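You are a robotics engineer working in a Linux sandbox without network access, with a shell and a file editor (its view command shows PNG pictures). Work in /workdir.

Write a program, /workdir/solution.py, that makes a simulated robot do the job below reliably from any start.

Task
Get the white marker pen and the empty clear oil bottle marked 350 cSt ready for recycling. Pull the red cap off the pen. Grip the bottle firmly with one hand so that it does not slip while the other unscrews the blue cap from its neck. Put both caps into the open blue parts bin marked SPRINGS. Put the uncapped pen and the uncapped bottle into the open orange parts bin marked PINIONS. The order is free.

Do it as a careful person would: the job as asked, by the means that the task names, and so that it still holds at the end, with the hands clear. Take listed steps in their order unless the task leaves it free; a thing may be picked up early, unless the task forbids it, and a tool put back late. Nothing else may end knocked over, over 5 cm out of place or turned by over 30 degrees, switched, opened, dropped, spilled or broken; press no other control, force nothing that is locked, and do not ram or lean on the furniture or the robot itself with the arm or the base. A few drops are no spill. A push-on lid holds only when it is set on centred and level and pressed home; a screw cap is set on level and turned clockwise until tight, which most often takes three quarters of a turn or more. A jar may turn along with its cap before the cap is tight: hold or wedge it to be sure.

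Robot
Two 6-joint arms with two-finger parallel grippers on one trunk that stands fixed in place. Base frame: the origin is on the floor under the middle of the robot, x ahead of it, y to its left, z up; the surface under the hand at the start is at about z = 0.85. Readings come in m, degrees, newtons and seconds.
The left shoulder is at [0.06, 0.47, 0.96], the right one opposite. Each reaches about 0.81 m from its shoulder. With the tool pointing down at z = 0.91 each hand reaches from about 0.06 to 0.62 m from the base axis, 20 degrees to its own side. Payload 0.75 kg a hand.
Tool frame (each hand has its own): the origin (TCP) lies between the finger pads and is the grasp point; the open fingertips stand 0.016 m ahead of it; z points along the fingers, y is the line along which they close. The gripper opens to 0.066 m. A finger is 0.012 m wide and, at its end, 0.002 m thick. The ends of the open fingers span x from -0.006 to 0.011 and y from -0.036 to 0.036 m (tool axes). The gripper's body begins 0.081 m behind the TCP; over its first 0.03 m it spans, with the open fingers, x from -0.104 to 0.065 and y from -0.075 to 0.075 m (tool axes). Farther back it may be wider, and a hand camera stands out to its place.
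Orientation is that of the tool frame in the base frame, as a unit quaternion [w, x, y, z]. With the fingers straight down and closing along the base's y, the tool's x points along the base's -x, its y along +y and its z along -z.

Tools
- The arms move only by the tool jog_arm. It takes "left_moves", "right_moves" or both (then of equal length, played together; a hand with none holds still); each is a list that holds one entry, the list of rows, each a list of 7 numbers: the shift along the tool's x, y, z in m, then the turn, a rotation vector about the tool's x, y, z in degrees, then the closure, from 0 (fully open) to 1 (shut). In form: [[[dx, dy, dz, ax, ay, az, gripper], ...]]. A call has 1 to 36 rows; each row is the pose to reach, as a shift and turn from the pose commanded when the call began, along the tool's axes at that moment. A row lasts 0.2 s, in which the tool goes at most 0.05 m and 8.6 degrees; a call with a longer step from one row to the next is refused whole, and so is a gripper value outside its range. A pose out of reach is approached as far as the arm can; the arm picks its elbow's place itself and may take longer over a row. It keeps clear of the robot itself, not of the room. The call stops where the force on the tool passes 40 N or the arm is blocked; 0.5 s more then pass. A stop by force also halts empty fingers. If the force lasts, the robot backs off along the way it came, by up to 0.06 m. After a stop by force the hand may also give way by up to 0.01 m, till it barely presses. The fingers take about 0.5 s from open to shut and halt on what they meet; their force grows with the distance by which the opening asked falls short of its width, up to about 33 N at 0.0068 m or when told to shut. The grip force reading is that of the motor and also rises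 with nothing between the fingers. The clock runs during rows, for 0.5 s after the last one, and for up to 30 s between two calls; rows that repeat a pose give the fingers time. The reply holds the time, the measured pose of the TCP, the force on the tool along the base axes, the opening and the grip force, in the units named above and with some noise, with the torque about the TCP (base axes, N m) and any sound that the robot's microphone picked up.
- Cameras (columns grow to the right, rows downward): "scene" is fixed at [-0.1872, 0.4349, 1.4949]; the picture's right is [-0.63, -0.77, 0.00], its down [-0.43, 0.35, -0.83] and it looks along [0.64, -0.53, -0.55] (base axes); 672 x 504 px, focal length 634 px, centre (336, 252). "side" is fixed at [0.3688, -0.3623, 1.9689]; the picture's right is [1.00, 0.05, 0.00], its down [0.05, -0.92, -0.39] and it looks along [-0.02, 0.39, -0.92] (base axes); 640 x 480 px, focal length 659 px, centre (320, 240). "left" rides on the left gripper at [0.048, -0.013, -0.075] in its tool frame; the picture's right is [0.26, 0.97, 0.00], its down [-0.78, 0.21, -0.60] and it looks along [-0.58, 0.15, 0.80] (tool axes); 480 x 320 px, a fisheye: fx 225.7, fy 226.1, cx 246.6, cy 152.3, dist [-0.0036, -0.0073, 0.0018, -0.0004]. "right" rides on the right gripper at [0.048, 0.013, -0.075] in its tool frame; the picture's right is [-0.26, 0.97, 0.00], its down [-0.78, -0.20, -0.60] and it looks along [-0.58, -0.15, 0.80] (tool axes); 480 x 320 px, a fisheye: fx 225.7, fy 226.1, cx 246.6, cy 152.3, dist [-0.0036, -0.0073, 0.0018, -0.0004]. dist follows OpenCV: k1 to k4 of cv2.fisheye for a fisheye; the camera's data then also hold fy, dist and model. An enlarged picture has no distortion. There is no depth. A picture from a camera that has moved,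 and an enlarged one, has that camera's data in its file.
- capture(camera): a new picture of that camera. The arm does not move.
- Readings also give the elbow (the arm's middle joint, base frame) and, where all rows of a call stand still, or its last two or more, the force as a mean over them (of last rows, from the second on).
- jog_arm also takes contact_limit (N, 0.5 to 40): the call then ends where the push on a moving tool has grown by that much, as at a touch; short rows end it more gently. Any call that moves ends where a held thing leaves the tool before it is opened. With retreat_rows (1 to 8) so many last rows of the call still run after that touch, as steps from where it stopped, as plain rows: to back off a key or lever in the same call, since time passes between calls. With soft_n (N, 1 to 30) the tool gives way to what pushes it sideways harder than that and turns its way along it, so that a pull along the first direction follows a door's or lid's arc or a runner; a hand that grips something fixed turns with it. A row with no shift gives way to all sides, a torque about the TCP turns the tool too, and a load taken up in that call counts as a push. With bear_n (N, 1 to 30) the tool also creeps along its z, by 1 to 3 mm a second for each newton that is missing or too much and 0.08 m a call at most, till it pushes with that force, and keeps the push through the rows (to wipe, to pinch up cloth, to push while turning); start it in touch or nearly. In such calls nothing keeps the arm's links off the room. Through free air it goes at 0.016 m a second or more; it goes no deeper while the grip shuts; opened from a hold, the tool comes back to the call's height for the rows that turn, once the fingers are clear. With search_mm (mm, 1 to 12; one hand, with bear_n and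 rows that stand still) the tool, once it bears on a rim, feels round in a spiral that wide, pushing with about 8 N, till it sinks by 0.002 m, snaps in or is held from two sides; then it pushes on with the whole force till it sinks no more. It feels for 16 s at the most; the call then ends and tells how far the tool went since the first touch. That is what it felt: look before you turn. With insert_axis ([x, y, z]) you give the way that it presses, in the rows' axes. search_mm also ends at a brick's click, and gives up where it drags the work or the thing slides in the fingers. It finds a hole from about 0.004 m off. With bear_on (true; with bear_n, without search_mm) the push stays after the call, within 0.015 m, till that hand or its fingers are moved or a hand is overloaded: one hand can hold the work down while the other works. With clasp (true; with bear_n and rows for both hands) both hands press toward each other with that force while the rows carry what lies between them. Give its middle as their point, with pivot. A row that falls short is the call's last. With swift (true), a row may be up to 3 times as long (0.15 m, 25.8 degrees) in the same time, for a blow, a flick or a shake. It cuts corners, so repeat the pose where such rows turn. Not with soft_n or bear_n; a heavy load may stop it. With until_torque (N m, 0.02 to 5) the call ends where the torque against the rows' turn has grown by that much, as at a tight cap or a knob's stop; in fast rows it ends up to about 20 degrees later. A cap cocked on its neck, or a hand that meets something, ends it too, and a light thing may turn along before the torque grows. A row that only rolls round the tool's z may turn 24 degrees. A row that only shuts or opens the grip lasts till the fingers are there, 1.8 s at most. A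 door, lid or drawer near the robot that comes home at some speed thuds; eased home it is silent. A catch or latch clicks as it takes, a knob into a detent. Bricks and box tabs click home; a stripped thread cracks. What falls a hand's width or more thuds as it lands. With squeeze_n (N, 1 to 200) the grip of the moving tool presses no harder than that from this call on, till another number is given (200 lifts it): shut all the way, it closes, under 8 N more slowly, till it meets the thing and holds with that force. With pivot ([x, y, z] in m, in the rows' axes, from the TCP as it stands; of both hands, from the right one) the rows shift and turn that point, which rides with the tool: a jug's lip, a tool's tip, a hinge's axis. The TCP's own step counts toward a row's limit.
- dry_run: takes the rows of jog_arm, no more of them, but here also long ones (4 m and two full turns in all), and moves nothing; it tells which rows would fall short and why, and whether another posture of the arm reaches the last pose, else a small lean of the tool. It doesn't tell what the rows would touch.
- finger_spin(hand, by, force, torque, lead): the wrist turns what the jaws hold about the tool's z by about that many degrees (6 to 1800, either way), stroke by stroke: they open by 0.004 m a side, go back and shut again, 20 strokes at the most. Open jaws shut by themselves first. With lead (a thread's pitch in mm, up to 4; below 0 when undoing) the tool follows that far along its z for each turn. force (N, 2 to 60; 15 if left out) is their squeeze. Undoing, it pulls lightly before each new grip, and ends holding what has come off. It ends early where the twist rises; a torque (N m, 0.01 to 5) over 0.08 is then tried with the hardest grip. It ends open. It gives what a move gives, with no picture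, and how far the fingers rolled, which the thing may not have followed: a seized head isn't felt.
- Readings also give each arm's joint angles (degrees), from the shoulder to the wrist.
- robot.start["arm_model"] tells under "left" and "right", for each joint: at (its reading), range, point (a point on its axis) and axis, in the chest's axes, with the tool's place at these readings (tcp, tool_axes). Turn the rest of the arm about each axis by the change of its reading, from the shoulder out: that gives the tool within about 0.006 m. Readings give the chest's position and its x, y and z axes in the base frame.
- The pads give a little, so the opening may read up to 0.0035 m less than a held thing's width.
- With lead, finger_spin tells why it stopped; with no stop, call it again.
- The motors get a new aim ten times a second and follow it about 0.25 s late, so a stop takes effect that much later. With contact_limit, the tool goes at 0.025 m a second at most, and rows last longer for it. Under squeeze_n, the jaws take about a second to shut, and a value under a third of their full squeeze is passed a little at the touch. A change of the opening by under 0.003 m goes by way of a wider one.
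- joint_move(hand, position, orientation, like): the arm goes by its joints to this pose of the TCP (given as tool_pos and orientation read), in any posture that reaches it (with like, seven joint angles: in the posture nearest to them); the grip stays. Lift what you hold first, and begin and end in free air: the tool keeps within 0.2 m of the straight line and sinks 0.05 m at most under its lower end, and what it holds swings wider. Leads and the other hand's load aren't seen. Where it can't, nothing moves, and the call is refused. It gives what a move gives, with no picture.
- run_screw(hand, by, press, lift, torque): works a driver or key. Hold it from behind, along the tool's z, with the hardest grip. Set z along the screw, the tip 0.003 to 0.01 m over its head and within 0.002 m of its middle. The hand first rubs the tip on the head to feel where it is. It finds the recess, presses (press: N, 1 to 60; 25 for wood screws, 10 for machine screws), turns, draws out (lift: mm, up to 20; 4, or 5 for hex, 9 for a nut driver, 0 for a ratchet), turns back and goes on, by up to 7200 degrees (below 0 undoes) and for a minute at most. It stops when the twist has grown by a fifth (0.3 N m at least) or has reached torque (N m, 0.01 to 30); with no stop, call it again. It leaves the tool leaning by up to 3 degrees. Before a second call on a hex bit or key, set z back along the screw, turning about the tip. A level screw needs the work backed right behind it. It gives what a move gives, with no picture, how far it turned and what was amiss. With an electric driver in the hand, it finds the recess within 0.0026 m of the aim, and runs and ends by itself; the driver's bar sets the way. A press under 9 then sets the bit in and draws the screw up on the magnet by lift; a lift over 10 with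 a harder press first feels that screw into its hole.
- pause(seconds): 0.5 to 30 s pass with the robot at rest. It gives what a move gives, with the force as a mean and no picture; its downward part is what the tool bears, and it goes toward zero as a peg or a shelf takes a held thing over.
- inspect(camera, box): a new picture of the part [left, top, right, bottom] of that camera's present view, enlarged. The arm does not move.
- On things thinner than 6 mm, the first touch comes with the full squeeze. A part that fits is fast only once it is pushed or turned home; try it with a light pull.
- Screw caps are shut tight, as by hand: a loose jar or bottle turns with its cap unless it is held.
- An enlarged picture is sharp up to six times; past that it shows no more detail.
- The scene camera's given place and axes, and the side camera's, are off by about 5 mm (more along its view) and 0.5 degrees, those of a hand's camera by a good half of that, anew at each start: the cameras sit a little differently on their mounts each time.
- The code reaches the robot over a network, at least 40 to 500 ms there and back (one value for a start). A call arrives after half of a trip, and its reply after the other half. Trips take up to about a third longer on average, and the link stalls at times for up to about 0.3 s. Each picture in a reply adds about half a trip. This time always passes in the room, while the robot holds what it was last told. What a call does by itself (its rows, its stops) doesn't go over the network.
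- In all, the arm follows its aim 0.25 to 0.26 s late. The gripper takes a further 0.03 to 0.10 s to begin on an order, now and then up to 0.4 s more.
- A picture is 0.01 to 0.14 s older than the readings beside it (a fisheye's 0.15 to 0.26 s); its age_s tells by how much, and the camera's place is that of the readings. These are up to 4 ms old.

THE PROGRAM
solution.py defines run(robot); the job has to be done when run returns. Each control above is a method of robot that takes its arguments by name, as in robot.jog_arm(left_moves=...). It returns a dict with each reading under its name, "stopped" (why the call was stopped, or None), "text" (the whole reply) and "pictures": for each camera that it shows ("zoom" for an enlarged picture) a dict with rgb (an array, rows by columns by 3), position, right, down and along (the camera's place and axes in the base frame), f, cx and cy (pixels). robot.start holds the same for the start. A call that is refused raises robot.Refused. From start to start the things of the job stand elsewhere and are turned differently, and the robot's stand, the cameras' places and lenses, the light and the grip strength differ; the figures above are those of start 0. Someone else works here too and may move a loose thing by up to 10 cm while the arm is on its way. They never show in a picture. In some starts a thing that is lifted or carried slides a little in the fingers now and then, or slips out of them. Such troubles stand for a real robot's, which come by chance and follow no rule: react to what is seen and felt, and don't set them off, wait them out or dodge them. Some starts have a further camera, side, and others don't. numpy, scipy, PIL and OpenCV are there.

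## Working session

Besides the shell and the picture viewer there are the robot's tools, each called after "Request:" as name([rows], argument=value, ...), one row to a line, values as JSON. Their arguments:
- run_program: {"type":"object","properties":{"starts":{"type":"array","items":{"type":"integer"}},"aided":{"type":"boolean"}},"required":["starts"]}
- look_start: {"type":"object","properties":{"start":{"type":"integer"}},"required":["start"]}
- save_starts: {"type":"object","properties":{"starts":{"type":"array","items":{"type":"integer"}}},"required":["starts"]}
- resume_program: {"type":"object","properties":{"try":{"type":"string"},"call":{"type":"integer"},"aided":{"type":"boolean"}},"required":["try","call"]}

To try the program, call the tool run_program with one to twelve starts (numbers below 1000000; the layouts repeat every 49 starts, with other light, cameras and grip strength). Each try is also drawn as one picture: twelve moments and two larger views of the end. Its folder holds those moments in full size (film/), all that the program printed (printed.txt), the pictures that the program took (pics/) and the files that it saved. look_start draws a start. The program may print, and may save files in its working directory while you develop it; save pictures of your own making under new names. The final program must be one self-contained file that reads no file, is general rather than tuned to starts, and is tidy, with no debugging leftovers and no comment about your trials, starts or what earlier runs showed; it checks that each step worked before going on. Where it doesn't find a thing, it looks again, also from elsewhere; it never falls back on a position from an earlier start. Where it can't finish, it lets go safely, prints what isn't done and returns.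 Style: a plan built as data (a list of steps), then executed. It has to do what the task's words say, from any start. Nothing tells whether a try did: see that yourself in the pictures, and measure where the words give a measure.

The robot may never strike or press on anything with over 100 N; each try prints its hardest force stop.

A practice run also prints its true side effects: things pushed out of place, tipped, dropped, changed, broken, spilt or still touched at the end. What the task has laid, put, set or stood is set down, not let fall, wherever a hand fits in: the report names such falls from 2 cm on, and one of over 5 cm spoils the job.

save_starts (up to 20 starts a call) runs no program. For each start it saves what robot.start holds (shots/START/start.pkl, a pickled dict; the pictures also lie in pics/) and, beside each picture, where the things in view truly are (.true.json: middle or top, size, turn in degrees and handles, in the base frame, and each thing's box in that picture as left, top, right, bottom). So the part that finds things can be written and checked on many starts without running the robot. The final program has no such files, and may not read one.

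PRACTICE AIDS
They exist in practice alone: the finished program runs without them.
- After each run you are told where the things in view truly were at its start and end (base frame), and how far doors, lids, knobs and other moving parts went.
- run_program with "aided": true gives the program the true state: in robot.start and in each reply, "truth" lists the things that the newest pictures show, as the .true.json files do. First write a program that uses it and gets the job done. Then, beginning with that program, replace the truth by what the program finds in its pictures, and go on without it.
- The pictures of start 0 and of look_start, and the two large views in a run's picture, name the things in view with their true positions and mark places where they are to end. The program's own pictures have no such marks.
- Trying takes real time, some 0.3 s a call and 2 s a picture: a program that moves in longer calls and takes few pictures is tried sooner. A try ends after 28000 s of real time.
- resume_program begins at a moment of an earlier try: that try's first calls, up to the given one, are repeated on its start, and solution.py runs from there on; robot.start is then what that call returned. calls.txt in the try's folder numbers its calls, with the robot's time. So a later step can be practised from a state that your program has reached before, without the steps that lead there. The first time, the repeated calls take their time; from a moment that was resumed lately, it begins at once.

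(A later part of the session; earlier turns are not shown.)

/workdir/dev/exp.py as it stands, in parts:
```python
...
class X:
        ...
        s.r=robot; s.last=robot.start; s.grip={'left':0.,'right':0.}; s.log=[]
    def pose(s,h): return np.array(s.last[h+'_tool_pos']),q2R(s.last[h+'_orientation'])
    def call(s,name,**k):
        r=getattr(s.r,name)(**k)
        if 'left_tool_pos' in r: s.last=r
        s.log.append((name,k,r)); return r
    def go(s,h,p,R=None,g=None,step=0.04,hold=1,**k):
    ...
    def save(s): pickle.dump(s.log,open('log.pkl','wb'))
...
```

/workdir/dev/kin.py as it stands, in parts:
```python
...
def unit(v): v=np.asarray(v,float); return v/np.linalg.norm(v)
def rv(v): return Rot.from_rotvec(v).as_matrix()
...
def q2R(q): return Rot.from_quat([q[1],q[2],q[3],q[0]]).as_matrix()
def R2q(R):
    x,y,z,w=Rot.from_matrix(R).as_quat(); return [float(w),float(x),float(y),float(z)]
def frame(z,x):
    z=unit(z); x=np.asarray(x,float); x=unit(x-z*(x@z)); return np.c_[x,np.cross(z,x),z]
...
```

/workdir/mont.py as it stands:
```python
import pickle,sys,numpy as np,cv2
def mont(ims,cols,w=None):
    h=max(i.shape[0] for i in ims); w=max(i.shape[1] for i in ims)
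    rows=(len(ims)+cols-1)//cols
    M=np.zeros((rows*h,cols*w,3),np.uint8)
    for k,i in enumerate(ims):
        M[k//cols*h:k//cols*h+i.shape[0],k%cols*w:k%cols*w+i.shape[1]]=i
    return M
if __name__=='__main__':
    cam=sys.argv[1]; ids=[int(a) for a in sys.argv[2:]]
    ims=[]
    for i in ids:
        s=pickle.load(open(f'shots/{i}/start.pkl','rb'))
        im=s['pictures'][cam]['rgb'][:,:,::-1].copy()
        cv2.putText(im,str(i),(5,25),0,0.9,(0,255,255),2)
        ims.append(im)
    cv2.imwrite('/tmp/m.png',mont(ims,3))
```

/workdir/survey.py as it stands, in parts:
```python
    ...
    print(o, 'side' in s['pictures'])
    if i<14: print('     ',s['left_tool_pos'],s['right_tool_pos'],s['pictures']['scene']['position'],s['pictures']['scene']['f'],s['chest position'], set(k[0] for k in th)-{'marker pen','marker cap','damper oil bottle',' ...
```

View /tmp/m.png

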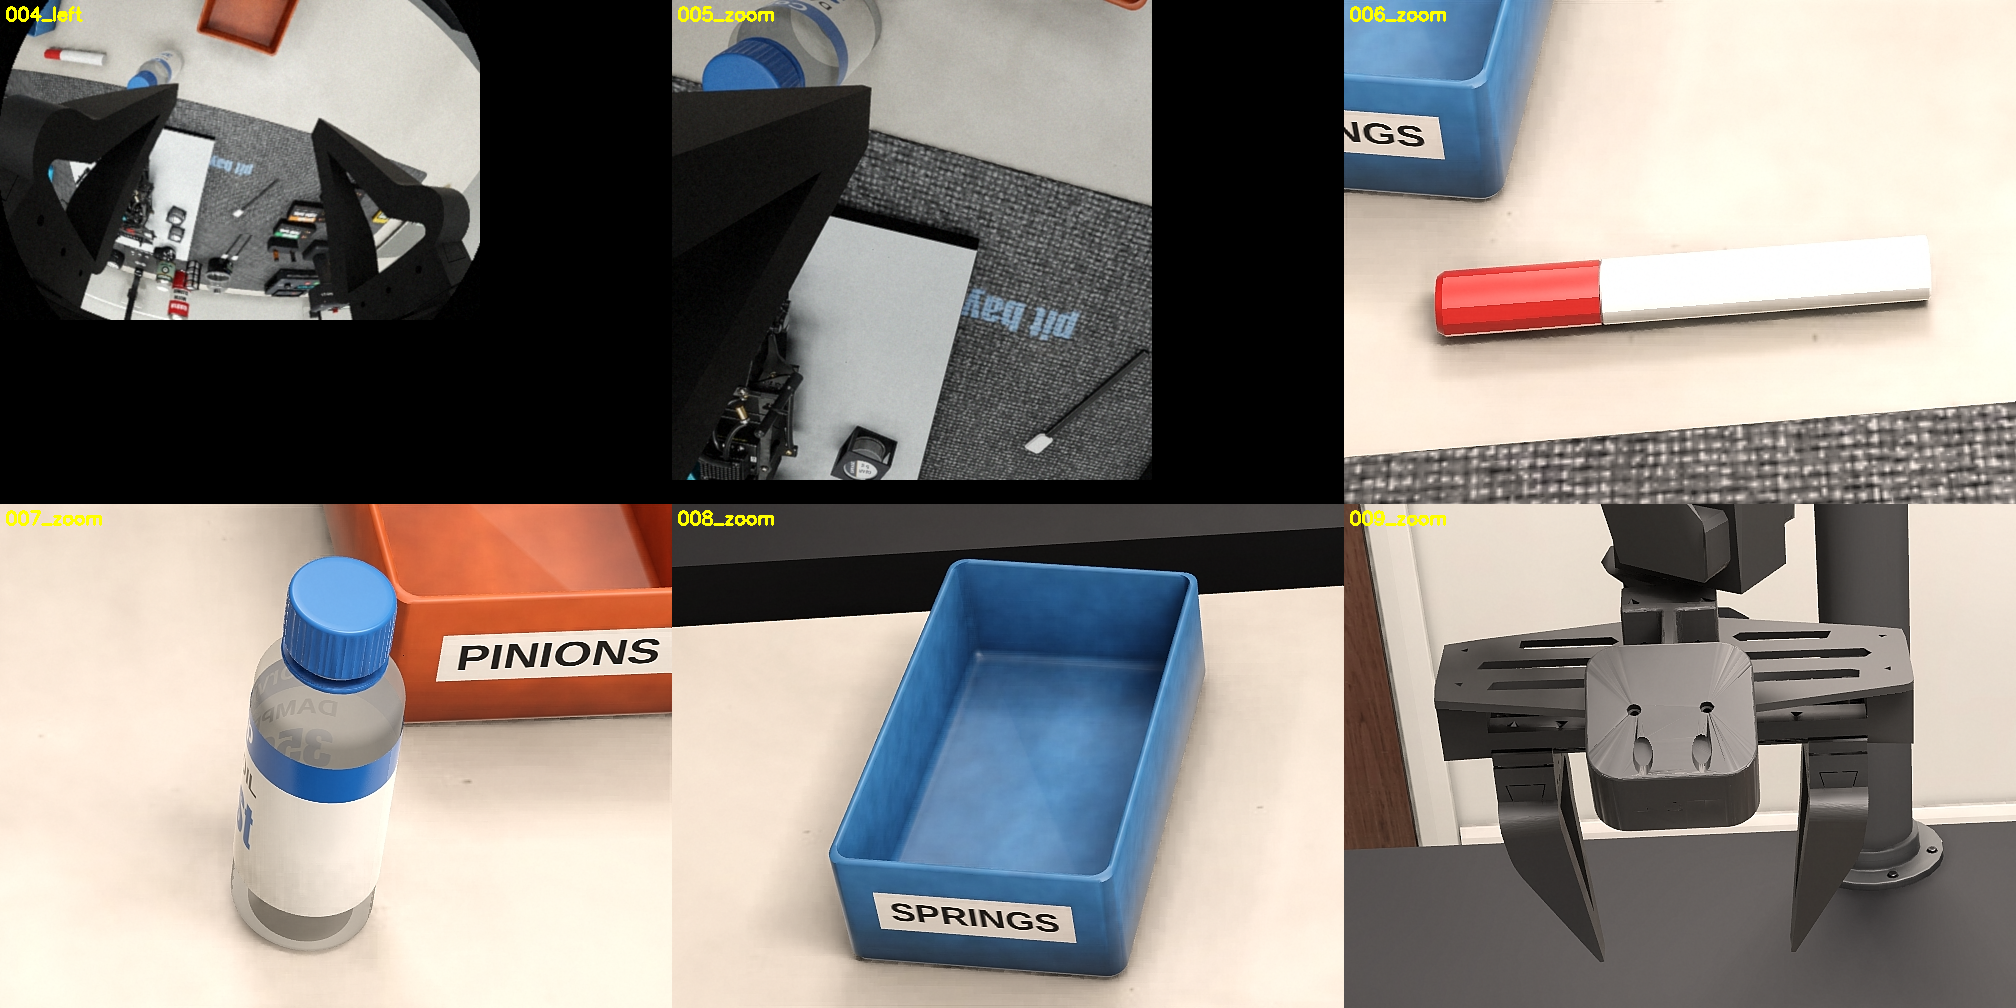

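```bash
cd /workdir; cat > dev/col.py <<'E'
import pickle,json,numpy as np,cv2,sys
sys.path.insert(0,'.')
def proj(p,P):
    d=np.atleast_2d(P)-p['position']; x,y,z=d@p['right'],d@p['down'],d@p['along']
    return np.c_[p['cx']+p['f']*x/z,p['cy']+p['f']*y/z]
out={}
for i in range(49):
    s=pickle.load(open(f'shots/{i}/start.pkl','rb'))
    for c in ['scene','side','left','right']:
        p=s['pictures'][c]; hsv=cv2.cvtColor(p['rgb'].astype(np.float32)/255,cv2.COLOR_RGB2HSV)
        k=0
        for t in json.load(open(f'shots/{i}/pics/000_{c}.true.json'))['things']:
            if t['name'] in('parts bin','marker cap','oil bottle cap'):
                n=t['name']
                if n=='parts bin': n+=str(k); k+=1
                if 'box' not in t: continue
                l,tp,r,b=[max(0,v) for v in t['box']]; a=hsv[tp:b,l:r].reshape(-1,3); a=a[(a[:,1]>0.4)&(a[:,2]>0.25)]
                if len(a)<30: continue
                h=(a[:,0]+60)%360-60
                if 'bin' in n: n='blue bin' if np.median(h)>100 else 'orange bin'
                out.setdefault(n,[]).append([*np.percentile(h,[10,50,90]),*np.percentile(a[:,1],[10,50,90]),*np.percentile(a[:,2],[10,50,90])])
np.set_printoptions(precision=2,suppress=True,linewidth=150)
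for n,v in out.items(): print(n,len(v)); print(np.percentile(v,[1,10,50,90,99],axis=0))
E
python3 dev/col.py
```

```text
marker cap 167
[[ -5.09  -1.23  -0.16   0.42   0.52   0.66   0.35   0.57   0.67]
 [ -0.6    0.6    1.99   0.43   0.56   0.69   0.43   0.68   0.79]
 [  1.83   2.77   5.09   0.47   0.64   0.77   0.58   0.77   0.91]
 [  3.2    4.23   7.47   0.57   0.73   0.81   0.69   0.88   1.  ]
 [  4.49   6.03 214.1    0.69   0.77   0.86   0.77   0.93   1.  ]]
blue bin 191
[[ 14.97 205.88 208.41   0.4    0.43   0.58   0.27   0.4    0.52]
 [204.49 207.41 209.68   0.41   0.46   0.7    0.32   0.51   0.66]
 [206.97 209.29 211.88   0.45   0.56   0.75   0.41   0.61   0.76]
 [208.97 211.2  214.5    0.53   0.63   0.79   0.5    0.69   0.85]
 [211.19 213.01 216.55   0.58   0.69   0.85   0.58   0.78   0.97]]
orange bin 187
[[  9.83  12.66  14.69   0.41   0.46   0.69   0.35   0.49   0.69]
 [ 11.2   14.27  16.85   0.42   0.51   0.83   0.4    0.61   0.77]
 [ 13.02  16.36  19.02   0.5    0.6    0.88   0.49   0.71   0.88]
 [ 14.65  17.73  21.43   0.6    0.74   0.91   0.6    0.8    0.96]
 [ 16.45  20.24 209.19   0.67   0.77   0.94   0.67   0.89   1.  ]]
oil bottle cap 155
[[199.13 204.32 208.9    0.4    0.42   0.46   0.35   0.49   0.56]
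 [204.42 207.57 213.35   0.41   0.44   0.51   0.42   0.56   0.8 ]
 [207.5  210.29 216.42   0.46   0.55   0.65   0.51   0.8    0.92]
 [211.02 214.42 218.63   0.54   0.67   0.75   0.68   0.92   0.99]
 [213.91 216.97 221.41   0.6    0.7    0.8    0.85   0.98   1.  ]]
```

```bash
cd /workdir; cat > dev/vis.py <<'E'
import numpy as np,cv2
from scipy.optimize import least_squares
from kin import *
class View:
    def __init__(s,p):
        s.rgb=p['rgb']; s.C=np.array(p['position'],float)
        s.R=Rot.from_matrix(np.c_[p['right'],p['down'],p['along']]).as_matrix()
        s.f=np.array([p['f'],p.get('fy',p['f'])]); s.c=np.array([p['cx'],p['cy']])-0.5
        s.k=np.array(p['dist']) if p.get('model')=='fisheye' else None
        a=s.rgb.astype(np.float32); r,g,b=a[...,0],a[...,1],a[...,2]
        v=a.max(2)+40
        s.maps={'blue':(b-r)/v,'warm':(r-b)/v,'red':(r-g)/v,'dark':(a.max(2)<60).astype(np.float32)}
    def project(s,P):
        d=(np.atleast_2d(P)-s.C)@s.R
        if s.k is None: return s.c+s.f*d[:,:2]/np.maximum(d[:,2:],1e-3)
        r=np.maximum(np.hypot(d[:,0],d[:,1]),1e-9); t=np.arctan2(r,d[:,2]); t2=t*t
        td=t*(1+t2*(s.k[0]+t2*(s.k[1]+t2*(s.k[2]+t2*s.k[3]))))
        return s.c+s.f*d[:,:2]*(td/r)[:,None]
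    def rays(s,px):
        m=(np.atleast_2d(px)-s.c)/s.f
        if s.k is None: d=np.c_[m,np.ones(len(m))]
        else:
            td=np.maximum(np.hypot(*m.T),1e-9); t=td.copy()
            for _ in range(4):
                t2=t*t; t=td/(1+t2*(s.k[0]+t2*(s.k[1]+t2*(s.k[2]+t2*s.k[3]))))
            d=np.c_[m*(np.sin(t)/td)[:,None],np.cos(t)]
        d=d@s.R.T; return d/np.linalg.norm(d,axis=1,keepdims=True)
def ring(r,z,n=32):
    a=np.arange(n)*2*np.pi/n; return np.c_[r*np.cos(a),r*np.sin(a),np.full(n,z)]
def rrect(a,b,r,z):
    t=np.radians([0,22.5,45,67.5,90]); q=np.c_[a-r+r*np.cos(t),b-r+r*np.sin(t)]
    q=np.r_[q,q*[-1,1],q*[1,-1],-q]; return np.c_[q,np.full(len(q),z)]
def outline(view,P,gap=3.0):
    """weights (i,j,t) of points along the silhouette"""
    F=frame(P.mean(0)-view.C,view.R[:,0]); d=(P-view.C)@F
    idx=cv2.convexHull((d[:,:2]/d[:,2:]*1000).astype(np.float32),returnPoints=False).ravel()
    nxt=np.roll(idx,-1); px=view.project(P); L=np.linalg.norm(px[nxt]-px[idx],axis=1)
    cum=np.r_[0,np.cumsum(L)]; n=int(np.clip(cum[-1]/gap,24,200)); u=(np.arange(n)+.5)*cum[-1]/n
    k=np.searchsorted(cum,u)-1; t=((u-cum[k])/L[k])[:,None]
    i,j=idx[k],nxt[k]; Q=P[i]*(1-t)+P[j]*t; q=view.project(Q)
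    tan=view.project(Q+(P[j]-P[i])*1e-3)-q; tan/=np.linalg.norm(tan,axis=1,keepdims=True)+1e-12
    nrm=np.c_[tan[:,1],-tan[:,0]]; nrm*=np.sign(((q-q.mean(0))*nrm).sum())
    return (i,j,t),q,nrm
def sample(img,xy,border=np.nan):
    return cv2.remap(img,xy[...,0].astype(np.float32),xy[...,1].astype(np.float32),cv2.INTER_LINEAR,borderMode=cv2.BORDER_CONSTANT,borderValue=border)
def edges(view,colour,q,nrm,reach,level=0.22):
    u=np.arange(-reach-2,reach+2.01,0.5); xy=q[:,None]+nrm[:,None]*u[None,:,None]
    a=sample(view.maps[colour],xy); ok=~np.isnan(a).any(1); a=np.nan_to_num(a)
    dark=sample(view.maps['dark'],xy,0)
    g=a[:,:-4]-a[:,4:]; g=np.where((a[:,4:]<level)&(a[:,:-4]>level*0.7),g,0); uu=u[2:-2]
    k=np.argmax(g*(1-0.3*(uu/reach)**2),1); k=np.clip(k,2,len(uu)-3); r=np.arange(len(q))
    w=np.stack([g[r,k+d] for d in range(-2,3)],1).clip(0)
    off=uu[k]+(w@np.arange(-1,1.1,.5))/(w.sum(1)+1e-9)
    ok&=(g[r,k]>0.1)&(dark[r,np.minimum(k+7,len(u)-1)]<0.3)
    return off,ok
E
cat > dev/binshape.py <<'E'
import pickle,sys; sys.path.insert(0,'dev')
from vis import *
np.set_printoptions(precision=4,suppress=True,linewidth=150)
log=pickle.load(open('runs/004_start2/log.pkl','rb'))
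v=View(log[7][2]['pictures']['zoom'])
def pts(x):
    P=np.r_[rrect(.0475,.075,x[5],.05),rrect(.0475-x[4],.075-x[4],x[5],0)]
    return P@rv([0,0,x[3]]).T+x[:3]
x=np.array([.339,-.152,.85,np.radians(79),.003,.006])
for reach in [40,20,10,5,3,3]:
    (i,j,t),q,n=outline(v,pts(x)); v.maps['dark'][:]=0; off,ok=edges(v,'blue',q,n,reach,.12); tg=q+n*off[:,None]
    def res(x):
        P=pts(x); return (((v.project(P[i]*(1-t)+P[j]*t)-tg)*n).sum(1))[ok]
    r=least_squares(res,x,loss='soft_l1',x_scale=.01); x=r.x; print(x,ok.mean(),np.median(np.abs(r.fun)))
im=v.rgb[:,:,::-1].copy()
for a in outline(v,pts(x))[1]: cv2.circle(im,tuple(a.round().astype(int)),1,(0,255,0),-1)
v=View(log[6][2]['pictures']['zoom']); im2=v.rgb[:,:,::-1].copy()
# bottle profile
def draw(c):
  for r,z in [(.0185,0.002),(.0185,.012),(.0185,.057),(.0185,.067),(.0185,.080),(.013,.097),(.013,.113)]:
    for a in v.project(ring(r,z,48)+c): cv2.circle(im2,tuple(a.round().astype(int)),1,(0,255,0),-1)
x=np.array([.447,.108,.85]); d=v.rays([[339,88]])[0]; top=x+[0,0,.113]; x=x+(v.C+d*((top-v.C)@d)-top); print(x); draw(x)
cv2.imwrite('/tmp/m.png',np.hstack([cv2.resize(im,None,fx=1.5,fy=1.5),cv2.resize(im2,None,fx=1.5,fy=1.5)]))
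E
python3 dev/binshape.py
```

```text
[ 0.3301 -0.1565  0.8332  1.3851  0.0001  0.0061] 0.65 0.20948850406629896
[ 0.332  -0.1561  0.8348  1.3857  0.0007  0.0044] 0.76 0.19766404359506393
[ 0.3317 -0.1562  0.8346  1.3856  0.0006  0.0044] 0.765 0.22805675682535034
[ 0.3319 -0.1561  0.8348  1.3856  0.0006  0.0043] 0.765 0.24266288118859144
[ 0.3319 -0.1561  0.8347  1.3856  0.0006  0.0043] 0.765 0.22435911248265142
[ 0.332  -0.1561  0.8348  1.3856  0.0006  0.0043] 0.765 0.23612738809202927
[0.4494 0.1033 0.8464]
```

View /tmp/m.png

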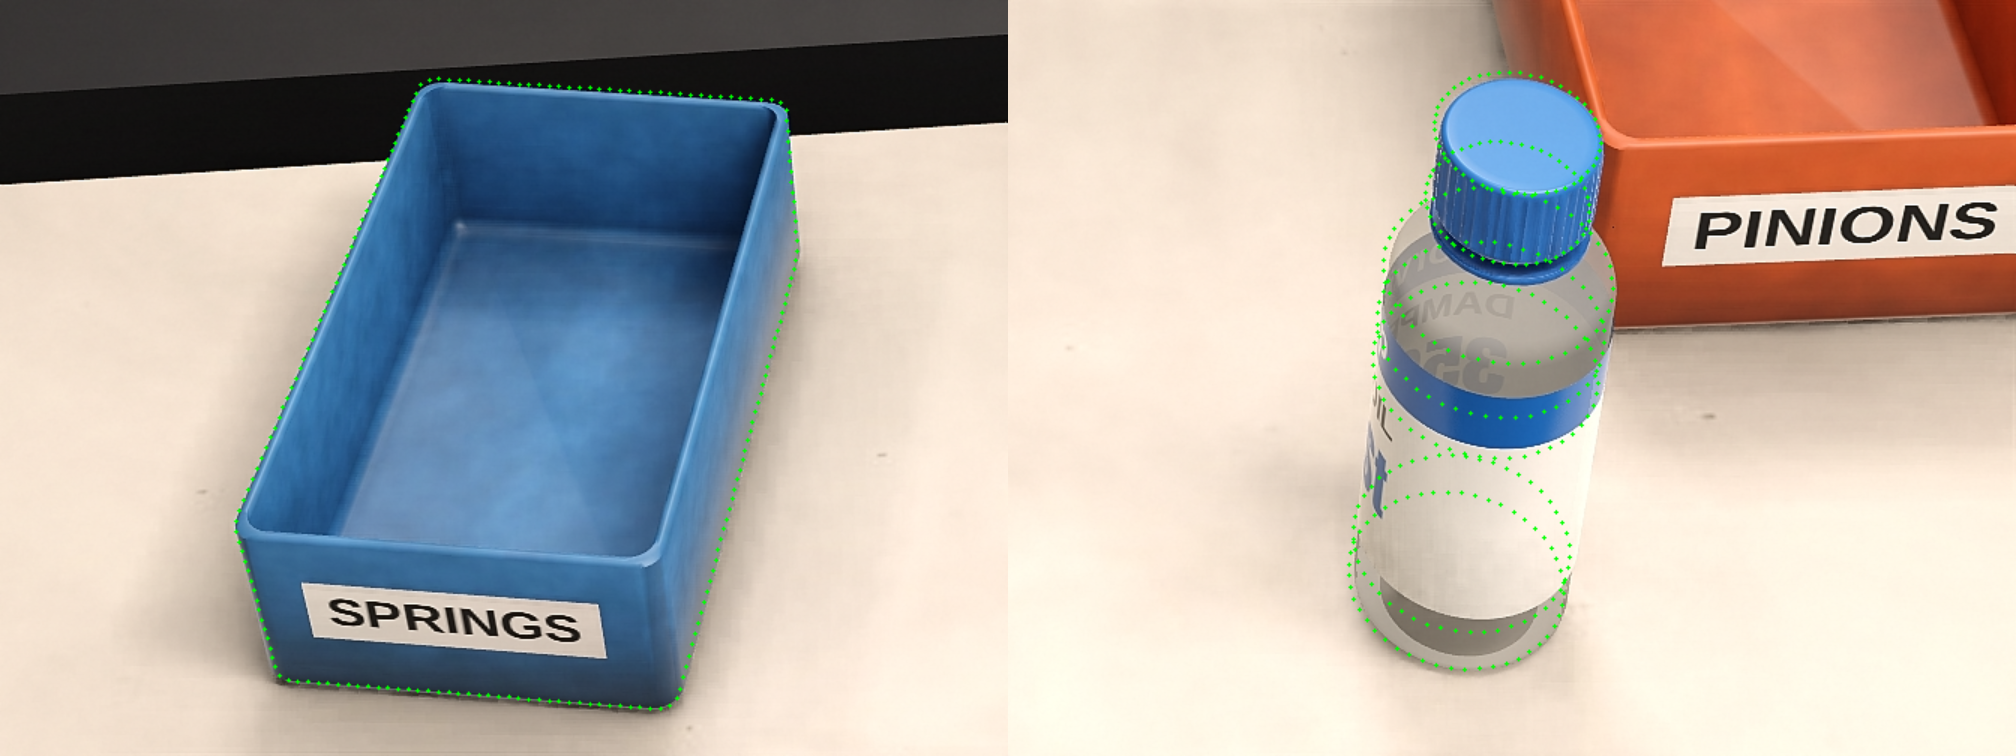

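```bash
cd /workdir; cat >> dev/kin.py <<'E'
SG={'left':-1,'right':1}
def Ry(a): return rv([0,a,0])
def Rz(a): return rv([0,0,a])
L1,L2,L3,BEND=np.hypot(.3,.06),.3,.2,np.arctan2(.06,.3)
LO=np.array([-175,-104,0,2,-175,-105,-175.]);HI=np.array([175,70,0,178,175,126,175.])
def shoulder(h): return np.array([.06,-.47*SG[h],.96])
def fk(h,q,full=False):
    s=SG[h]; a=np.radians(q); A=Rz(s*a[0]); e=shoulder(h)+A@Ry(a[1]+BEND)@[0,0,L1]; F=A@Ry(a[1]+a[3]); w=e+F[:,2]*L2
    R=F@Rz(s*a[4])@Ry(a[5])@Rz(s*a[6]); p=w+R[:,2]*L3
    return (p,R,e,w) if full else (p,R)
def ik(h,p,R,m=4):
    s=SG[h]; d=p-L3*R[:,2]-shoulder(h); D=np.linalg.norm(d); c=(D*D-L1*L1-L2*L2)/(2*L1*L2)
    if abs(c)>1: return []
    g=np.arccos(c); az=np.arctan2(d[1],d[0]); up=np.arctan2(np.hypot(d[0],d[1]),d[2])-np.arctan2(L2*np.sin(g),L1+L2*np.cos(g))
    W=(Rz(az)@Ry(up+g)).T@R; b=np.arccos(np.clip(W[2,2],-1,1)); out=[]
    for k in (1,-1):
        q=np.degrees([s*az,up-BEND,0,g+BEND,s*np.arctan2(k*W[1,2],k*W[0,2]),k*b,s*np.arctan2(k*W[2,1],-k*W[2,0])])
        if np.all((q>=LO+m)&(q<=HI-m)|(HI==LO)): out.append(q)
    return out
E
cat > solution.py <<'E'
import sys; sys.path.insert(0,'/workdir/dev')
from exp import *
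from vis import View
def run(robot):
    x=X(robot); rng=np.random.default_rng(0)
    bins=[np.array(t['centre']) for t in robot.start['truth'] if t['name']=='parts bin']
    def jm(h,q):
        p,R=fk(h,q)
        try: r=x.call('joint_move',hand=h,position=p.tolist(),orientation=R2q(R),like=list(map(float,q)))
        except robot.Refused as e: print('refused',q.round(),e); return False
        p1,R1=x.pose(h); print(h,q.round(),np.array(r[h+'_joint angles']).round(),((p1-p)*1000).round(),r['clock'],r['stopped']); return True
    cams={}
    for h in SG:
        v=View(robot.start['pictures'][h]); p,R=x.pose(h); cams[h]=(v,R.T@(v.C-p),R.T@v.R)
    for h,o in (('left','right'),('right','left')):
        jm(o,np.array([-20,-10,0,90,0,90,0.])); v,c,Rc=cams[h]; n=0
        while n<14:
            p=np.array([rng.uniform(.22,.5),rng.uniform(-.2,.3)*-SG[h],rng.uniform(1.03,1.15)])
            R=Rot.random(random_state=rng).as_matrix()
            if R[2,2]>-.3: continue
            if min((p+R@a)[2] for a in [[.065,.075,-.08],[.065,-.075,-.08],[-.11,0,-.1]])<1.04: continue
            v.C=p+R@c; v.R=R@Rc; u=v.project(np.array(bins))
            if not(np.all(np.abs(u[:,0]-246)<170) and np.all(np.abs(u[:,1]-65)<35)): continue
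            qs=[q for q in ik(h,p,R,10) if q[3]>30 and abs(q[4])<100]
            if qs and jm(h,qs[0]): x.call('pause',seconds=.5); x.call('capture',camera=h); n+=1
    x.save()
E
```

```text
(no output)
```

Request:
run_program(starts=[7], aided=true)

```text
start 7: the program ran to its end; ended at 106 s after 86 calls; force stops 0; side effects: none; picture: runs/005_start7/film.png
truly, at the start (base frame, m): marker pen middle [0.46, -0.009, 0.858], turned 0.0 degrees; marker cap middle [0.46, -0.062, 0.859], turned 0.0 degrees; parts bin middle [0.313, -0.057, 0.875], turned 41.0 degrees; parts bin middle [0.326, 0.181, 0.875], turned -171.0 degrees; damper oil bottle middle [0.483, 0.138, 0.905], turned -98.0 degrees; oil bottle cap middle [0.481, 0.138, 0.956], turned -98.0 degrees; wheel hub middle [0.599, 0.054, 0.904], turned to 0.0 degrees (shut 0.0, open 360.0); rear axle middle [0.599, 0.092, 0.904], turned to 0.0 degrees (shut 0.0, open 360.0); pinion gear middle [0.621, 0.067, 0.907], turned to -0.0 degrees (shut 0.0, open 360.0); spur gear middle [0.61, -0.204, 0.859], turned -90.0 degrees; parts tray middle [0.61, -0.23, 0.863], turned -90.0 degrees; spur gear middle [0.61, -0.254, 0.859], turned -90.0 degrees
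truly, at the end (base frame, m): marker pen middle [0.46, -0.009, 0.858], turned 0.0 degrees; marker cap middle [0.46, -0.062, 0.859], turned 0.0 degrees; parts bin middle [0.313, -0.057, 0.875], turned 41.0 degrees; parts bin middle [0.326, 0.181, 0.875], turned -171.0 degrees; damper oil bottle middle [0.483, 0.138, 0.905], turned -98.0 degrees; oil bottle cap middle [0.481, 0.138, 0.956], turned -98.0 degrees; spur gear middle [0.61, -0.204, 0.859], turned -90.0 degrees; parts tray middle [0.61, -0.23, 0.863], turned -90.0 degrees; spur gear middle [0.61, -0.254, 0.859], turned -90.0 degrees; battery pack middle [0.6, 0.52, 0.862], turned -83.0 degrees; wheel hub middle [0.599, 0.054, 0.904], turned to 0.0 degrees (shut 0.0, open 360.0); pinion gear middle [0.621, 0.067, 0.907], turned to -0.0 degrees (shut 0.0, open 360.0); pocket lap timer middle [0.62, 0.69, 0.859], turned -90.0 degrees; rear axle middle [0.599, 0.092, 0.904], turned to 0.0 degrees (shut 0.0, open 360.0); dusting brush middle [0.588, -0.394, 0.858], turned -20.0 degrees; battery pack middle [0.668, 0.475, 0.862], turned -86.0 degrees
truly, parts that move: wheel hub turns from 0 (shut) to 360 (open) degrees: 0 at the start, 0 to 0 on the way, 0 at the end; rear axle turns from 0 (shut) to 360 (open) degrees: 0 at the start, 0 to 0 on the way, 0 at the end; pinion gear turns from 0 (shut) to 360 (open) degrees: -0 at the start, -0 to -0 on the way, -0 at the end; transmitter steering wheel turns from 0 (shut) to 35 (open) degrees: 0 at the start, 0 to 0 on the way, 0 at the end; transmitter power switch slides from 0 (shut) to 10 (open) mm: 0 at the start, 0 to 0 on the way, 0 at the end; lap timer reset key slides from 0 (shut) to 1 (open) mm: -0 at the start, -0 to -0 on the way, -0 at the end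; lap timer start key slides from 0 (shut) to 1 (open) mm: -0 at the start, -0 to -0 on the way, -0 at the end
 25.1 None
left [ 11. -24.   0. 123.  59.  89. -45.] [ 11. -22.   0. 123.  59.  89. -45.] [ 4.  0. -7.] 28.7 None
left [   9.   10.    0.   75.   44.   93. -144.] [   9.   10.    0.   76.   44.   93. -144.] [-1. -1. -5.] 31.9 None
left [ 18. -22.   0. 128.  42.  52. 156.] [ 18. -21.   0. 128.  42.  52. 156.] [ 2.  0. -9.] 37.6 None
left [ 66.   4.   0.  80. -13.  96.  54.] [ 66.   4.   0.  81. -13.  96.  54.] [-1.  1. -5.] 40.8 None
left [ 36. -26.   0. 131.  51.  40. 155.] [ 36. -24.   0. 131.  51.  40. 154.] [ 1. -2. -9.] 44.0 None
left [35. -6.  0. 99. 39. 76. -3.] [35. -6.  0. 99. 39. 76. -2.] [-2.  1. -5.] 47.9 None
left [17. -4.  0. 96. 34. 92.  7.] [17. -4.  0. 96. 34. 91.  7.] [-2. -1. -4.] 50.1 None
left [  15.   15.    0.   63.   35.   96. -163.] [  16.   16.    0.   64.   35.   96. -163.] [-1.  0. -7.] 54.2 None
left [-20. -10.   0.  90.   0.  90.   0.] [-20.  -8.   0.  90.   0.  90.   0.] [  4.   0. -10.] 58.1 None
right [ 26.  -2.   0.  82.  33. 104.  21.] [ 26.  -2.   0.  82.  33. 103.  20.] [ 1. -3. -5.] 59.8 None
right [  19.   -1.    0.   89.   38.   86. -149.] [  19.   -1.    0.   90.   38.   86. -149.] [-0. -1. -2.] 63.9 None
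right [  15.   -0.    0.   86.   34.  110. -125.] [  15.   -0.    0.   87.   34.  110. -125.] [-1.  1. -5.] 66.2 None
right [  58.  -48.    0.  126.  -11.   54. -156.] [  58.  -48.    0.  125.  -11.   55. -156.] [ 1.  2. -4.] 69.2 None
right [  72.  -18.    0.  108.  -21.   66. -106.] [  71.  -18.    0.  109.  -21.   66. -106.] [-1. -3. -5.] 71.7 None
right [ 65. -19.   0. 111. -19.  31. -94.] [ 65. -18.   0. 111. -19.  31. -95.] [ 0.  1. -5.] 74.3 None
right [  41.   10.    0.   88.   41.   51. -140.] [  42.   10.    0.   89.   41.   51. -140.] [-2. -1. -8.] 77.4 None
right [ 69. -29.   0. 128. -31.  51.  42.] [ 68. -28.   0. 128. -30.  52.  41.] [ 1.  1. -7.] 81.6 None
right [  6. -32.   0. 130.  65.  70. 113.] [  6. -30.   0. 130.  64.  70. 113.] [ 3.  0. -6.] 85.3 None
right [  22.  -31.    0.  126.   35.   72. -146.] [  22.  -30.    0.  126.   35.   72. -145.] [-1. -1. -7.] 90.5 None
right [  78.    2.    0.  101.  -29.   51. -109.] [  78.    2.    0.  101.  -29.   52. -110.] [-0. -5. -7.] 93.6 None
right [  3.  27.   0.  62.  64. 106.  77.] [  4.  27.   0.  63.  64. 106.  77.] [ 0.  0. -7.] 97.9 None
right [57. 23.  0. 63.  9. 78. 47.] [57. 26.  0. 62.  9. 79. 48.] [  2.   2. -24.] 100.8 None
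right [  22.   26.    0.   52.   45.   99. -158.] [  23.   26.    0.   52.   45.   99. -158.] [ 1.  0. -8.] 105.3 None
```

```bash
cd /workdir; cat > dev/errfit.py <<'E'
import pickle,sys,copy; sys.path.insert(0,'dev'); sys.path.insert(0,'.')
from vis import *
from mont import mont
np.set_printoptions(precision=1,suppress=True,linewidth=150)
BIN=np.r_[rrect(.0475,.075,.0045,.025),rrect(.047,.0745,.0045,-.025)]
def fitcam(v,truth,p):
    bins=[t for t in truth if t['name']=='parts bin']; bins.sort(key=lambda t:t['centre'][1])
    objs=[(c,BIN@Rz(np.radians(t['yaw'])).T+t['centre']) for c,t in zip(('blue','warm'),bins)]
    C0,R0=v.C.copy(),v.R.copy()
    def setx(x): v.R=rv(x[3:])@R0; v.C=p+rv(x[3:])@(C0-p)+x[:3]
    x=np.zeros(6)
    for reach in [25,20,12,8,5,3,2,2]:
        setx(x); D=[]
        for c,P in objs:
            (i,j,t),q,n=outline(v,P); off,ok=edges(v,c,q,n,reach); D.append(((P[i]*(1-t)+P[j]*t)[ok],(q+n*off[:,None])[ok],n[ok]))
        Q,T,N=[np.concatenate(a) for a in zip(*D)]
        def res(x): setx(x); return np.r_[((v.project(Q)-T)*N).sum(1),x[:3]/.02*max(1,reach/2)]
        r=least_squares(res,x,loss='cauchy',f_scale=max(.5,reach/4),x_scale=.01); x=r.x
    setx(x); im=v.rgb[:,:,::-1].copy()
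    for a in v.project(Q): cv2.circle(im,tuple(a.round().astype(int)),0,(0,255,0),-1)
    return x,len(Q),np.median(np.abs(r.fun)),im
if __name__=='__main__':
    log=pickle.load(open(sys.argv[1]+'/log.pkl','rb')); ims=[]; out=[]
    truth=log[0][2]['truth']
    for k,(n,a,r) in enumerate(log):
        if n=='capture':
            h=a['camera']; v=View(r['pictures'][h]); rd=log[k-1][2]; p=np.array(rd[h+'_tool_pos']); R=q2R(rd[h+'_orientation'])
            x,m,e,im=fitcam(v,truth,p); ims.append(im)
            print(h,np.array(rd[h+'_joint angles']).round(),'world',x[:3]*1000,np.degrees(x[3:]),'tool',R.T@x[:3]*1000,R.T@np.degrees(x[3:]),m,round(e,2))
            out.append((h,np.array(rd[h+'_joint angles']),p,R,x,m,e))
    pickle.dump(out,open('/tmp/err.pkl','wb')); cv2.imwrite('/tmp/m.png',mont(ims[::3][:8],4))
E
python3 dev/errfit.py runs/005_start7
```

```text
left [  39.   25.    0.   52.    9.  112. -150.] world [ 6.7 10.4  2. ] [3.6 3.4 0.9] tool [  3.9 -11.4  -3.5] [ 2.5 -4.  -1.7] 201 0.28
left [ 18.  -3.   0. 101.  42.  85. -16.] world [-2.2  4.5 -0.4] [ 1.3  3.5 -1.7] tool [ 4.   2.3 -2.1] [ 0.6  3.9 -1.2] 183 0.24
left [ 76.  12.   0.  81. -20.  84.  76.] world [ 5.7 15.5 -0.5] [ 2.3 -1.   2.6] tool [-4.4 15.6  3. ] [-3.1 -0.8 -1.8] 210 0.35
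left [  70.    9.    0.   67.  -17.  103. -134.] world [-2.2 14.3 -0.9] [ 3.1 -1.3  2.8] tool [ -7.1 -12.6   1.4] [ 3.9 -0.2 -2. ] 192 0.23
left [ 74.  21.   0.  58. -24. 114.  46.] world [11.  10.5  5.5] [3.4 1.6 2.8] tool [-6.9 14.5  2. ] [-2.9  3.6 -1. ] 176 0.32
left [  81.    9.    0.   81.  -30.   81. -108.] world [15.4 13.4  3.1] [2.6 1.1 3.5] tool [ 11.9 -16.3   4.2] [ 3.7 -1.7 -1.7] 201 0.2
left [ 11. -23.   0. 123.  59.  89. -45.] world [-0.6 22.9  1.3] [-0.7  4.3 -3.1] tool [ 11.4   4.7 -19.4] [ 4.1  2.9 -1.8] 138 0.19
left [   9.   10.    0.   76.   44.   93. -144.] world [-5.6  5.9 12.7] [ 3.2  1.7 -2. ] tool [ -8.3   0.9 -12.6] [ 4.  -0.9 -0.1] 125 0.49
left [ 18. -21.   0. 128.  42.  52. 156.] world [-0.4 -0.5 -3. ] [ 0.4  3.9 -1.6] tool [-1.6 -0.9  2.4] [-1.1 -3.9 -1.2] 201 0.11
left [ 66.   4.   0.  81. -13.  96.  54.] world [ 6.6 12.3  2.9] [3.  1.2 2.5] tool [-4.5 13.5 -0.3] [-3.1  2.  -1.7] 216 0.26
left [ 36. -24.   0. 131.  51.  40. 154.] world [-2.6 -0.3 -4.2] [ 0.6  2.8 -2.5] tool [-4.3 -0.7  2.3] [-1.7 -3.4 -0.5] 170 0.18
left [35. -6.  0. 99. 39. 76. -2.] world [-5.1  5.5 -2.8] [ 2.2  2.  -1.5] tool [ 7.4  3.  -0.3] [-0.8  3.2 -0.5] 204 0.17
left [17. -4.  0. 96. 34. 92.  7.] world [-2.   5.8  0.2] [ 1.5  3.5 -1.2] tool [ 3.1  4.5 -2.7] [-0.9  3.7 -1.2] 164 0.19
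left [  16.   16.    0.   64.   35.   96. -163.] world [14.1  4.  -7.3] [ 2.8  6.5 -1.1] tool [14.2 -7.8  2.2] [ 2.3 -6.1 -3. ] 135 0.31
right [ 26.  -2.   0.  82.  33. 103.  21.] world [14.3 -6.6 23.3] [-1.8  4.5  0. ] tool [ -6.8   4.  -27. ] [0.6 4.1 2.5] 112 0.18
right [  19.   -1.    0.   90.   38.   86. -149.] world [19.  -1.2  4.9] [0.2 5.5 0.5] tool [17.2 -6.9 -6.6] [-0.8 -4.6  3. ] 117 0.28
right [  15.   -0.    0.   87.   34.  110. -125.] world [ 7.1 -7.6 19.4] [-0.7  3.  -0.1] tool [ -3.2  -0.4 -21.7] [-1.7 -2.   1.6] 111 0.31
right [  58.  -48.    0.  126.  -11.   55. -156.] world [ 7.1 -8.  16.4] [-1.8  3.9 -1.5] tool [ 13.3   8.5 -11.7] [-0.7 -3.9  2.2] 141 0.24
right [  71.  -18.    0.  109.  -21.   66. -106.] world [-4.3 -5.5  1.6] [-2.1  0.1 -2.6] tool [-3.   4.4 -4.7] [-3.   0.4  1.3] 182 0.34
right [ 65. -18.   0. 111. -19.  31. -95.] world [5.5 3.5 3.2] [-2.3  2.  -2.2] tool [ 4.8 -4.1  3.4] [-3.5  0.1  1.4] 139 0.09
right [  42.   10.    0.   89.   41.   51. -140.] world [13.4 -6.5 -1.1] [0.6 4.2 0.6] tool [14.5  1.6 -3.3] [-0.4 -3.3  2.7] 149 0.25
right [ 68. -28.   0. 128. -30.  52.  41.] world [ 1.1 -8.9  0.7] [-1.9  0.9 -3.5] tool [ 3.6 -7.7 -2.7] [2.8 2.3 1.9] 156 0.37
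right [  6. -30.   0. 130.  64.  70. 113.] world [ 2.9 -4.2 19.5] [0.7 2.2 0.3] tool [ 15.9  -2.8 -12.1] [ 1.4 -0.3  1.9] 126 0.23
right [  22.  -30.    0.  126.   35.   72. -145.] world [  5.7 -11.2  14.8] [-0.   3.5 -0.3] tool [  5.7  -1.7 -18.5] [-1.  -2.5  2.3] 116 0.3
right [  78.    2.    0.  101.  -29.   52. -110.] world [13.8 -6.8 -3.4] [-1.3  3.2 -2.6] tool [ 7.4 12.2  6.7] [-1.7 -2.9  2.6] 217 0.3
right [  4.  27.   0.  63.  64. 106.  77.] world [ 66.8 -30.  -21. ] [3.  9.3 3.4] tool [-45.8  47.5 -38.1] [5.7 6.8 5.5] 91 0.64
right [57. 26.  0. 62.  9. 79. 48.] world [10.4 -5.3 -2.9] [-1.4  3.2 -1.1] tool [-9.4 -7.4  1.3] [0.9 3.  1.9] 220 0.04
right [  23.   26.    0.   52.   45.   99. -158.] world [60.8 -2.4 29.9] [-2.7  5.5  4.9] tool [ 52.4 -16.  -39.9] [-2.3 -7.5  0.8] 105 0.42
```

View /tmp/m.png

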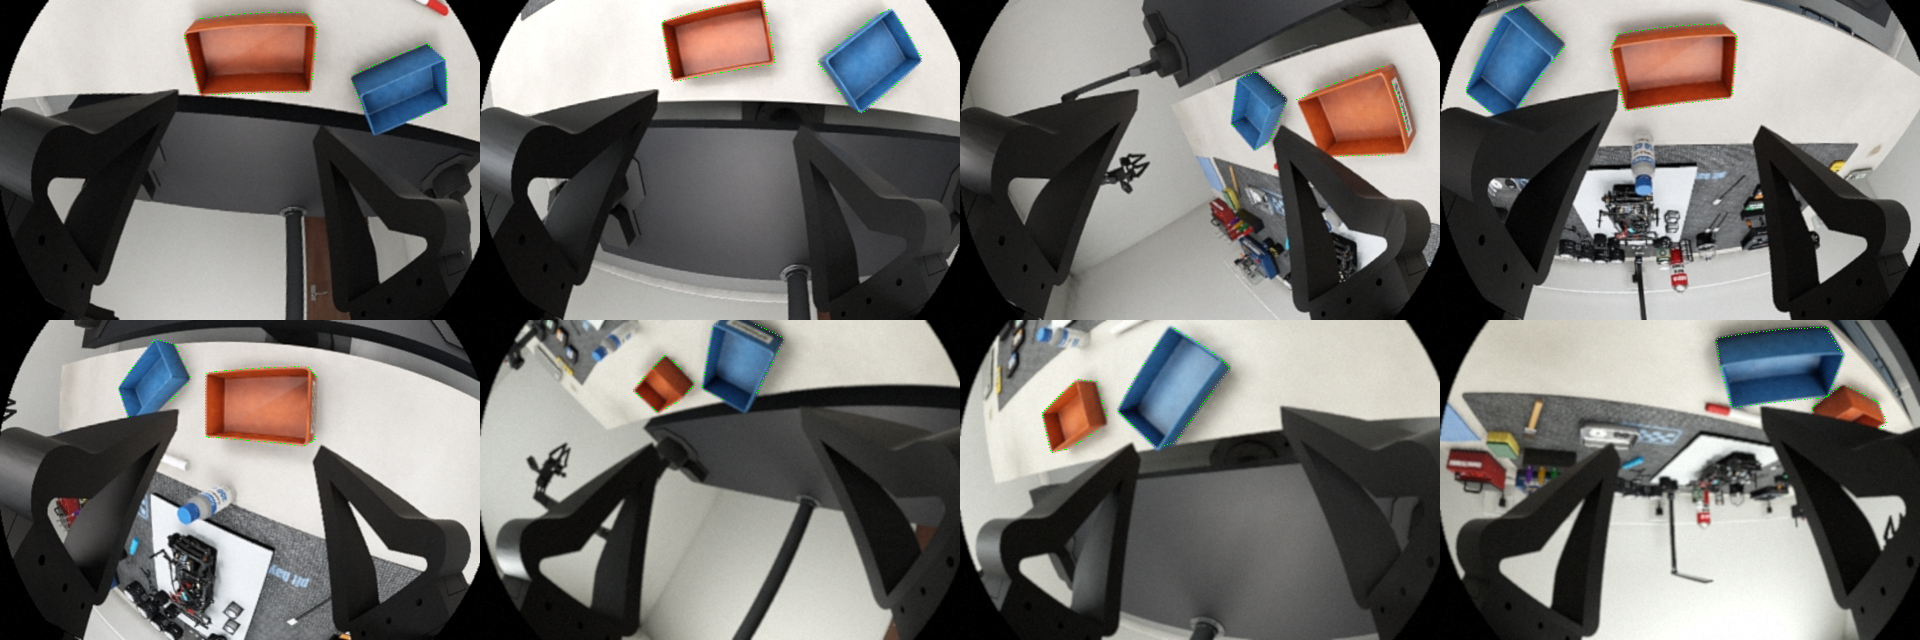

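```bash
cd /workdir; cat > dev/errfit2.py <<'E'
import pickle,sys,copy; sys.path.insert(0,'dev'); sys.path.insert(0,'.')
from errfit import *
np.set_printoptions(precision=2,suppress=True,linewidth=150)
log=pickle.load(open(sys.argv[1]+'/log.pkl','rb')); truth=log[0][2]['truth']
bins=[t for t in truth if t['name']=='parts bin']; bins.sort(key=lambda t:t['centre'][1])
JS=[0,1,3,4,5,6]
def grav(h,q):
    # gravity torque per joint (approx)
    def U(q):
        p,R,e,w=fk(h,q,True); s=shoulder(h)
        return 9.8*(1.0*(s+.7*(e-s))[2]+1.0*(e+.55*(w-e))[2]+.75*(p-.11*R[:,2]-.025*R[:,0])[2])
    return np.array([-(U(q+np.eye(7)[j]*.1)-U(q))/np.radians(.1) for j in JS])
D={'left':[],'right':[]}; prev={}
for k,(n,a,r) in enumerate(log):
    if n=='capture':
        h=a['camera']; v=View(r['pictures'][h]); rd=log[k-1][2]; p=np.array(rd[h+'_tool_pos']); R=q2R(rd[h+'_orientation']); q=np.array(rd[h+'_joint angles'])
        c,Rc=R.T@(v.C-p),R.T@v.R
        x,m,e,im=fitcam(v,truth,p); d=np.sign(q-prev.get(h,q))[JS]; prev[h]=q
        if e>.4 or np.linalg.norm(x[:3])>.04: continue
        E=[]
        for col,t in zip(('blue','warm'),bins):
            P=BIN@Rz(np.radians(t['yaw'])).T+t['centre']
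            (i,j,tt),qq,nn=outline(v,P); off,ok=edges(v,col,qq,nn,2); E.append(((P[i]*(1-tt)+P[j]*tt)[ok],(qq+nn*off[:,None])[ok],nn[ok]))
        D[h].append((v,q,p,R,c,Rc,E,grav(h,q),d))
for h in D:
  for mode in ['off','off+g','off+g+play']:
    def res(x):
        out=[]
        for v,q,p,R,c,Rc,E,g,d in D[h]:
            dq=np.zeros(7); dq[JS]=x[:6]+(x[19:25]*g if 'g' in mode else 0)+(x[25:31]*np.tanh(g/.05) if 'play' in mode else 0)
            p0,R0=fk(h,q); p1,R1=fk(h,q+dq); Rt=R1@R0.T@R; pt=p+p1-p0
            v.C=pt+Rt@(c+x[6:9]/1000); v.R=Rt@rv(np.radians(x[9:12]))@Rc
            for b,(Q,T,N) in enumerate(E):
                cc=np.array(bins[b]['centre']); Q=(Q-cc)@Rz(np.radians(x[12+3*b+2])).T+cc+np.r_[x[12+3*b:14+3*b],0]/1000
                out.append(((v.project(Q)-T)*N).sum(1)-x[18])
        return np.r_[np.concatenate(out),x[:6]/2*2,x[6:9]/3*2,x[9:12]/.3*2,x[12:18]/.4*2,x[19:31]*2]
    r=least_squares(res,np.zeros(31),loss='soft_l1',f_scale=.5); x=r.x
    print(h,mode,'med px',np.median(np.abs(r.fun)).round(2),'dq',x[:6],'cam',x[6:12],'bias',x[18].round(2),'g',x[19:25],'play',x[25:31])
E
python3 dev/errfit2.py runs/005_start7
```

```text
left off med px 0.33 dq [-0.74  0.06 -0.53 -0.74  3.86  1.63] cam [-0.81  0.36  2.59  0.28  0.17 -0.01] bias 0.45 g [0. 0. 0. 0. 0. 0.] play [0. 0. 0. 0. 0. 0.]
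left off+g med px 0.31 dq [-0.86 -0.08  0.17 -0.65  3.97  1.68] cam [-0.72  0.28  3.99  0.26  0.05 -0.01] bias 0.51 g [ 0.   -0.02 -0.15  0.5   0.44 -0.28] play [0. 0. 0. 0. 0. 0.]
left off+g+play med px 0.3 dq [-0.8   0.04  0.05 -0.66  3.97  1.71] cam [-0.51  0.25  4.14  0.27  0.   -0.  ] bias 0.53 g [-0.   -0.02 -0.15  0.71  0.3   0.21] play [ 0.    0.01  0.01 -0.11  0.03 -0.08]
right off med px 0.41 dq [-1.43  0.23 -0.13  1.28  2.05  0.83] cam [-2.78 -0.27  3.14  0.18  0.19  0.  ] bias 1.02 g [0. 0. 0. 0. 0. 0.] play [0. 0. 0. 0. 0. 0.]
right off+g med px 0.42 dq [-1.38  0.76 -2.81  1.31  2.22  0.97] cam [-2.16 -0.17  2.2   0.19  0.14  0.  ] bias 0.98 g [ 0.   -0.03  0.6  -0.24 -1.28 -0.52] play [0. 0. 0. 0. 0. 0.]
right off+g+play med px 0.41 dq [-1.33  1.22 -2.32  1.28  2.32  0.84] cam [-1.46  0.19  2.02  0.25 -0.02  0.  ] bias 0.99 g [ 0.   -0.07  0.4  -0.1  -1.32  0.21] play [ 0.    0.19 -0.14 -0.12  0.11 -0.14]
```

```bash
cd /workdir; cat > solution.py <<'E'
import sys; sys.path.insert(0,'/workdir/dev')
from exp import *
from vis import View
def run(robot):
    x=X(robot); v=View(robot.start['pictures']['scene'])
    def jm(h,q):
        p,R=fk(h,q); x.call('joint_move',hand=h,position=p.tolist(),orientation=R2q(R),like=list(map(float,q)))
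    jm('left',np.array([-20,-10,0,90,0,90,0.]))
    m=np.array([.33,-.12,1.13]); d=unit(m-v.C); dn=frame(d,[0,0,-1])[:,0]
    for k,(R,g) in enumerate([(frame(dn,d),0),(frame(dn,d),1),(frame(unit(dn+[0,.5,0]),np.cross(d,unit(dn+[0,.5,0]))),1),(frame(dn,-d),.5)]):
        if k==2:
            z=unit(np.cross(d,[0,0,1]));z*=np.sign(z[1]); z=unit(z+dn); xx=np.cross(d,z); xx*=-np.sign(xx[2]); R=frame(z,xx)
        p=m+R[:,2]*.07; q=ik('right',p,R)[0]; jm('right',q); x.go('right',p,R,g=g,hold=4); x.go('right',p,R)
        c=v.project(m)[0]; x.call('inspect',camera='scene',box=[int(c[0]-150),int(max(0,c[1]-112)),int(c[0]+150),int(max(0,c[1]-112)+225)])
        x.call('capture',camera='right')
    for g in (0,.25,.5,.75,1):
        x.go('right',p,R,g=g,hold=5); x.call('capture',camera='right');x.call('inspect',camera='right',box=[150,50,350,170])
    x.save()
E
cat > dev/handshape.py <<'E'
import pickle,sys; sys.path.insert(0,'dev'); sys.path.insert(0,'.')
from vis import *
from mont import mont
log=pickle.load(open(sys.argv[1]+'/log.pkl','rb')); ims=[]
for k,(n,a,r) in enumerate(log):
    if n=='inspect' and a['camera']=='scene':
        rd=log[k-1][2]; p=np.array(rd['right_tool_pos']); R=q2R(rd['right_orientation']); v=View(r['pictures']['zoom'])
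        d=R.T@unit(p-v.C); ax=1 if abs(d[0])>abs(d[1]) else 0
        S=4000; u,w=np.meshgrid(np.arange(-.125,.125,1/S),np.arange(-.225,.035,1/S))
        P=p+u.reshape(-1,1)*R[:,ax]+w.reshape(-1,1)*R[:,2]
        im=sample(v.rgb[:,:,::-1].copy(),v.project(P).reshape(*u.shape,2),0); im=(255*(im/255.)**.6).astype(np.uint8)
        for t in range(-120,121,20): cv2.line(im,(500+4*t,0),(500+4*t,1040),(0,0,255) if t==0 else (0,200,0),1); cv2.putText(im,str(t),(503+4*t,15),0,.5,(255,0,0),1)
        for t in range(-220,21,20): cv2.line(im,(0,900+4*t),(1000,900+4*t),(0,0,255) if t==0 else (0,200,0),1); cv2.putText(im,str(t),(3,897+4*t),0,.5,(255,0,0),1)
        ims.append(im)
cv2.imwrite('/tmp/m.png',mont([ims[1],ims[2]],2))
E
```

```text
(no output)
```

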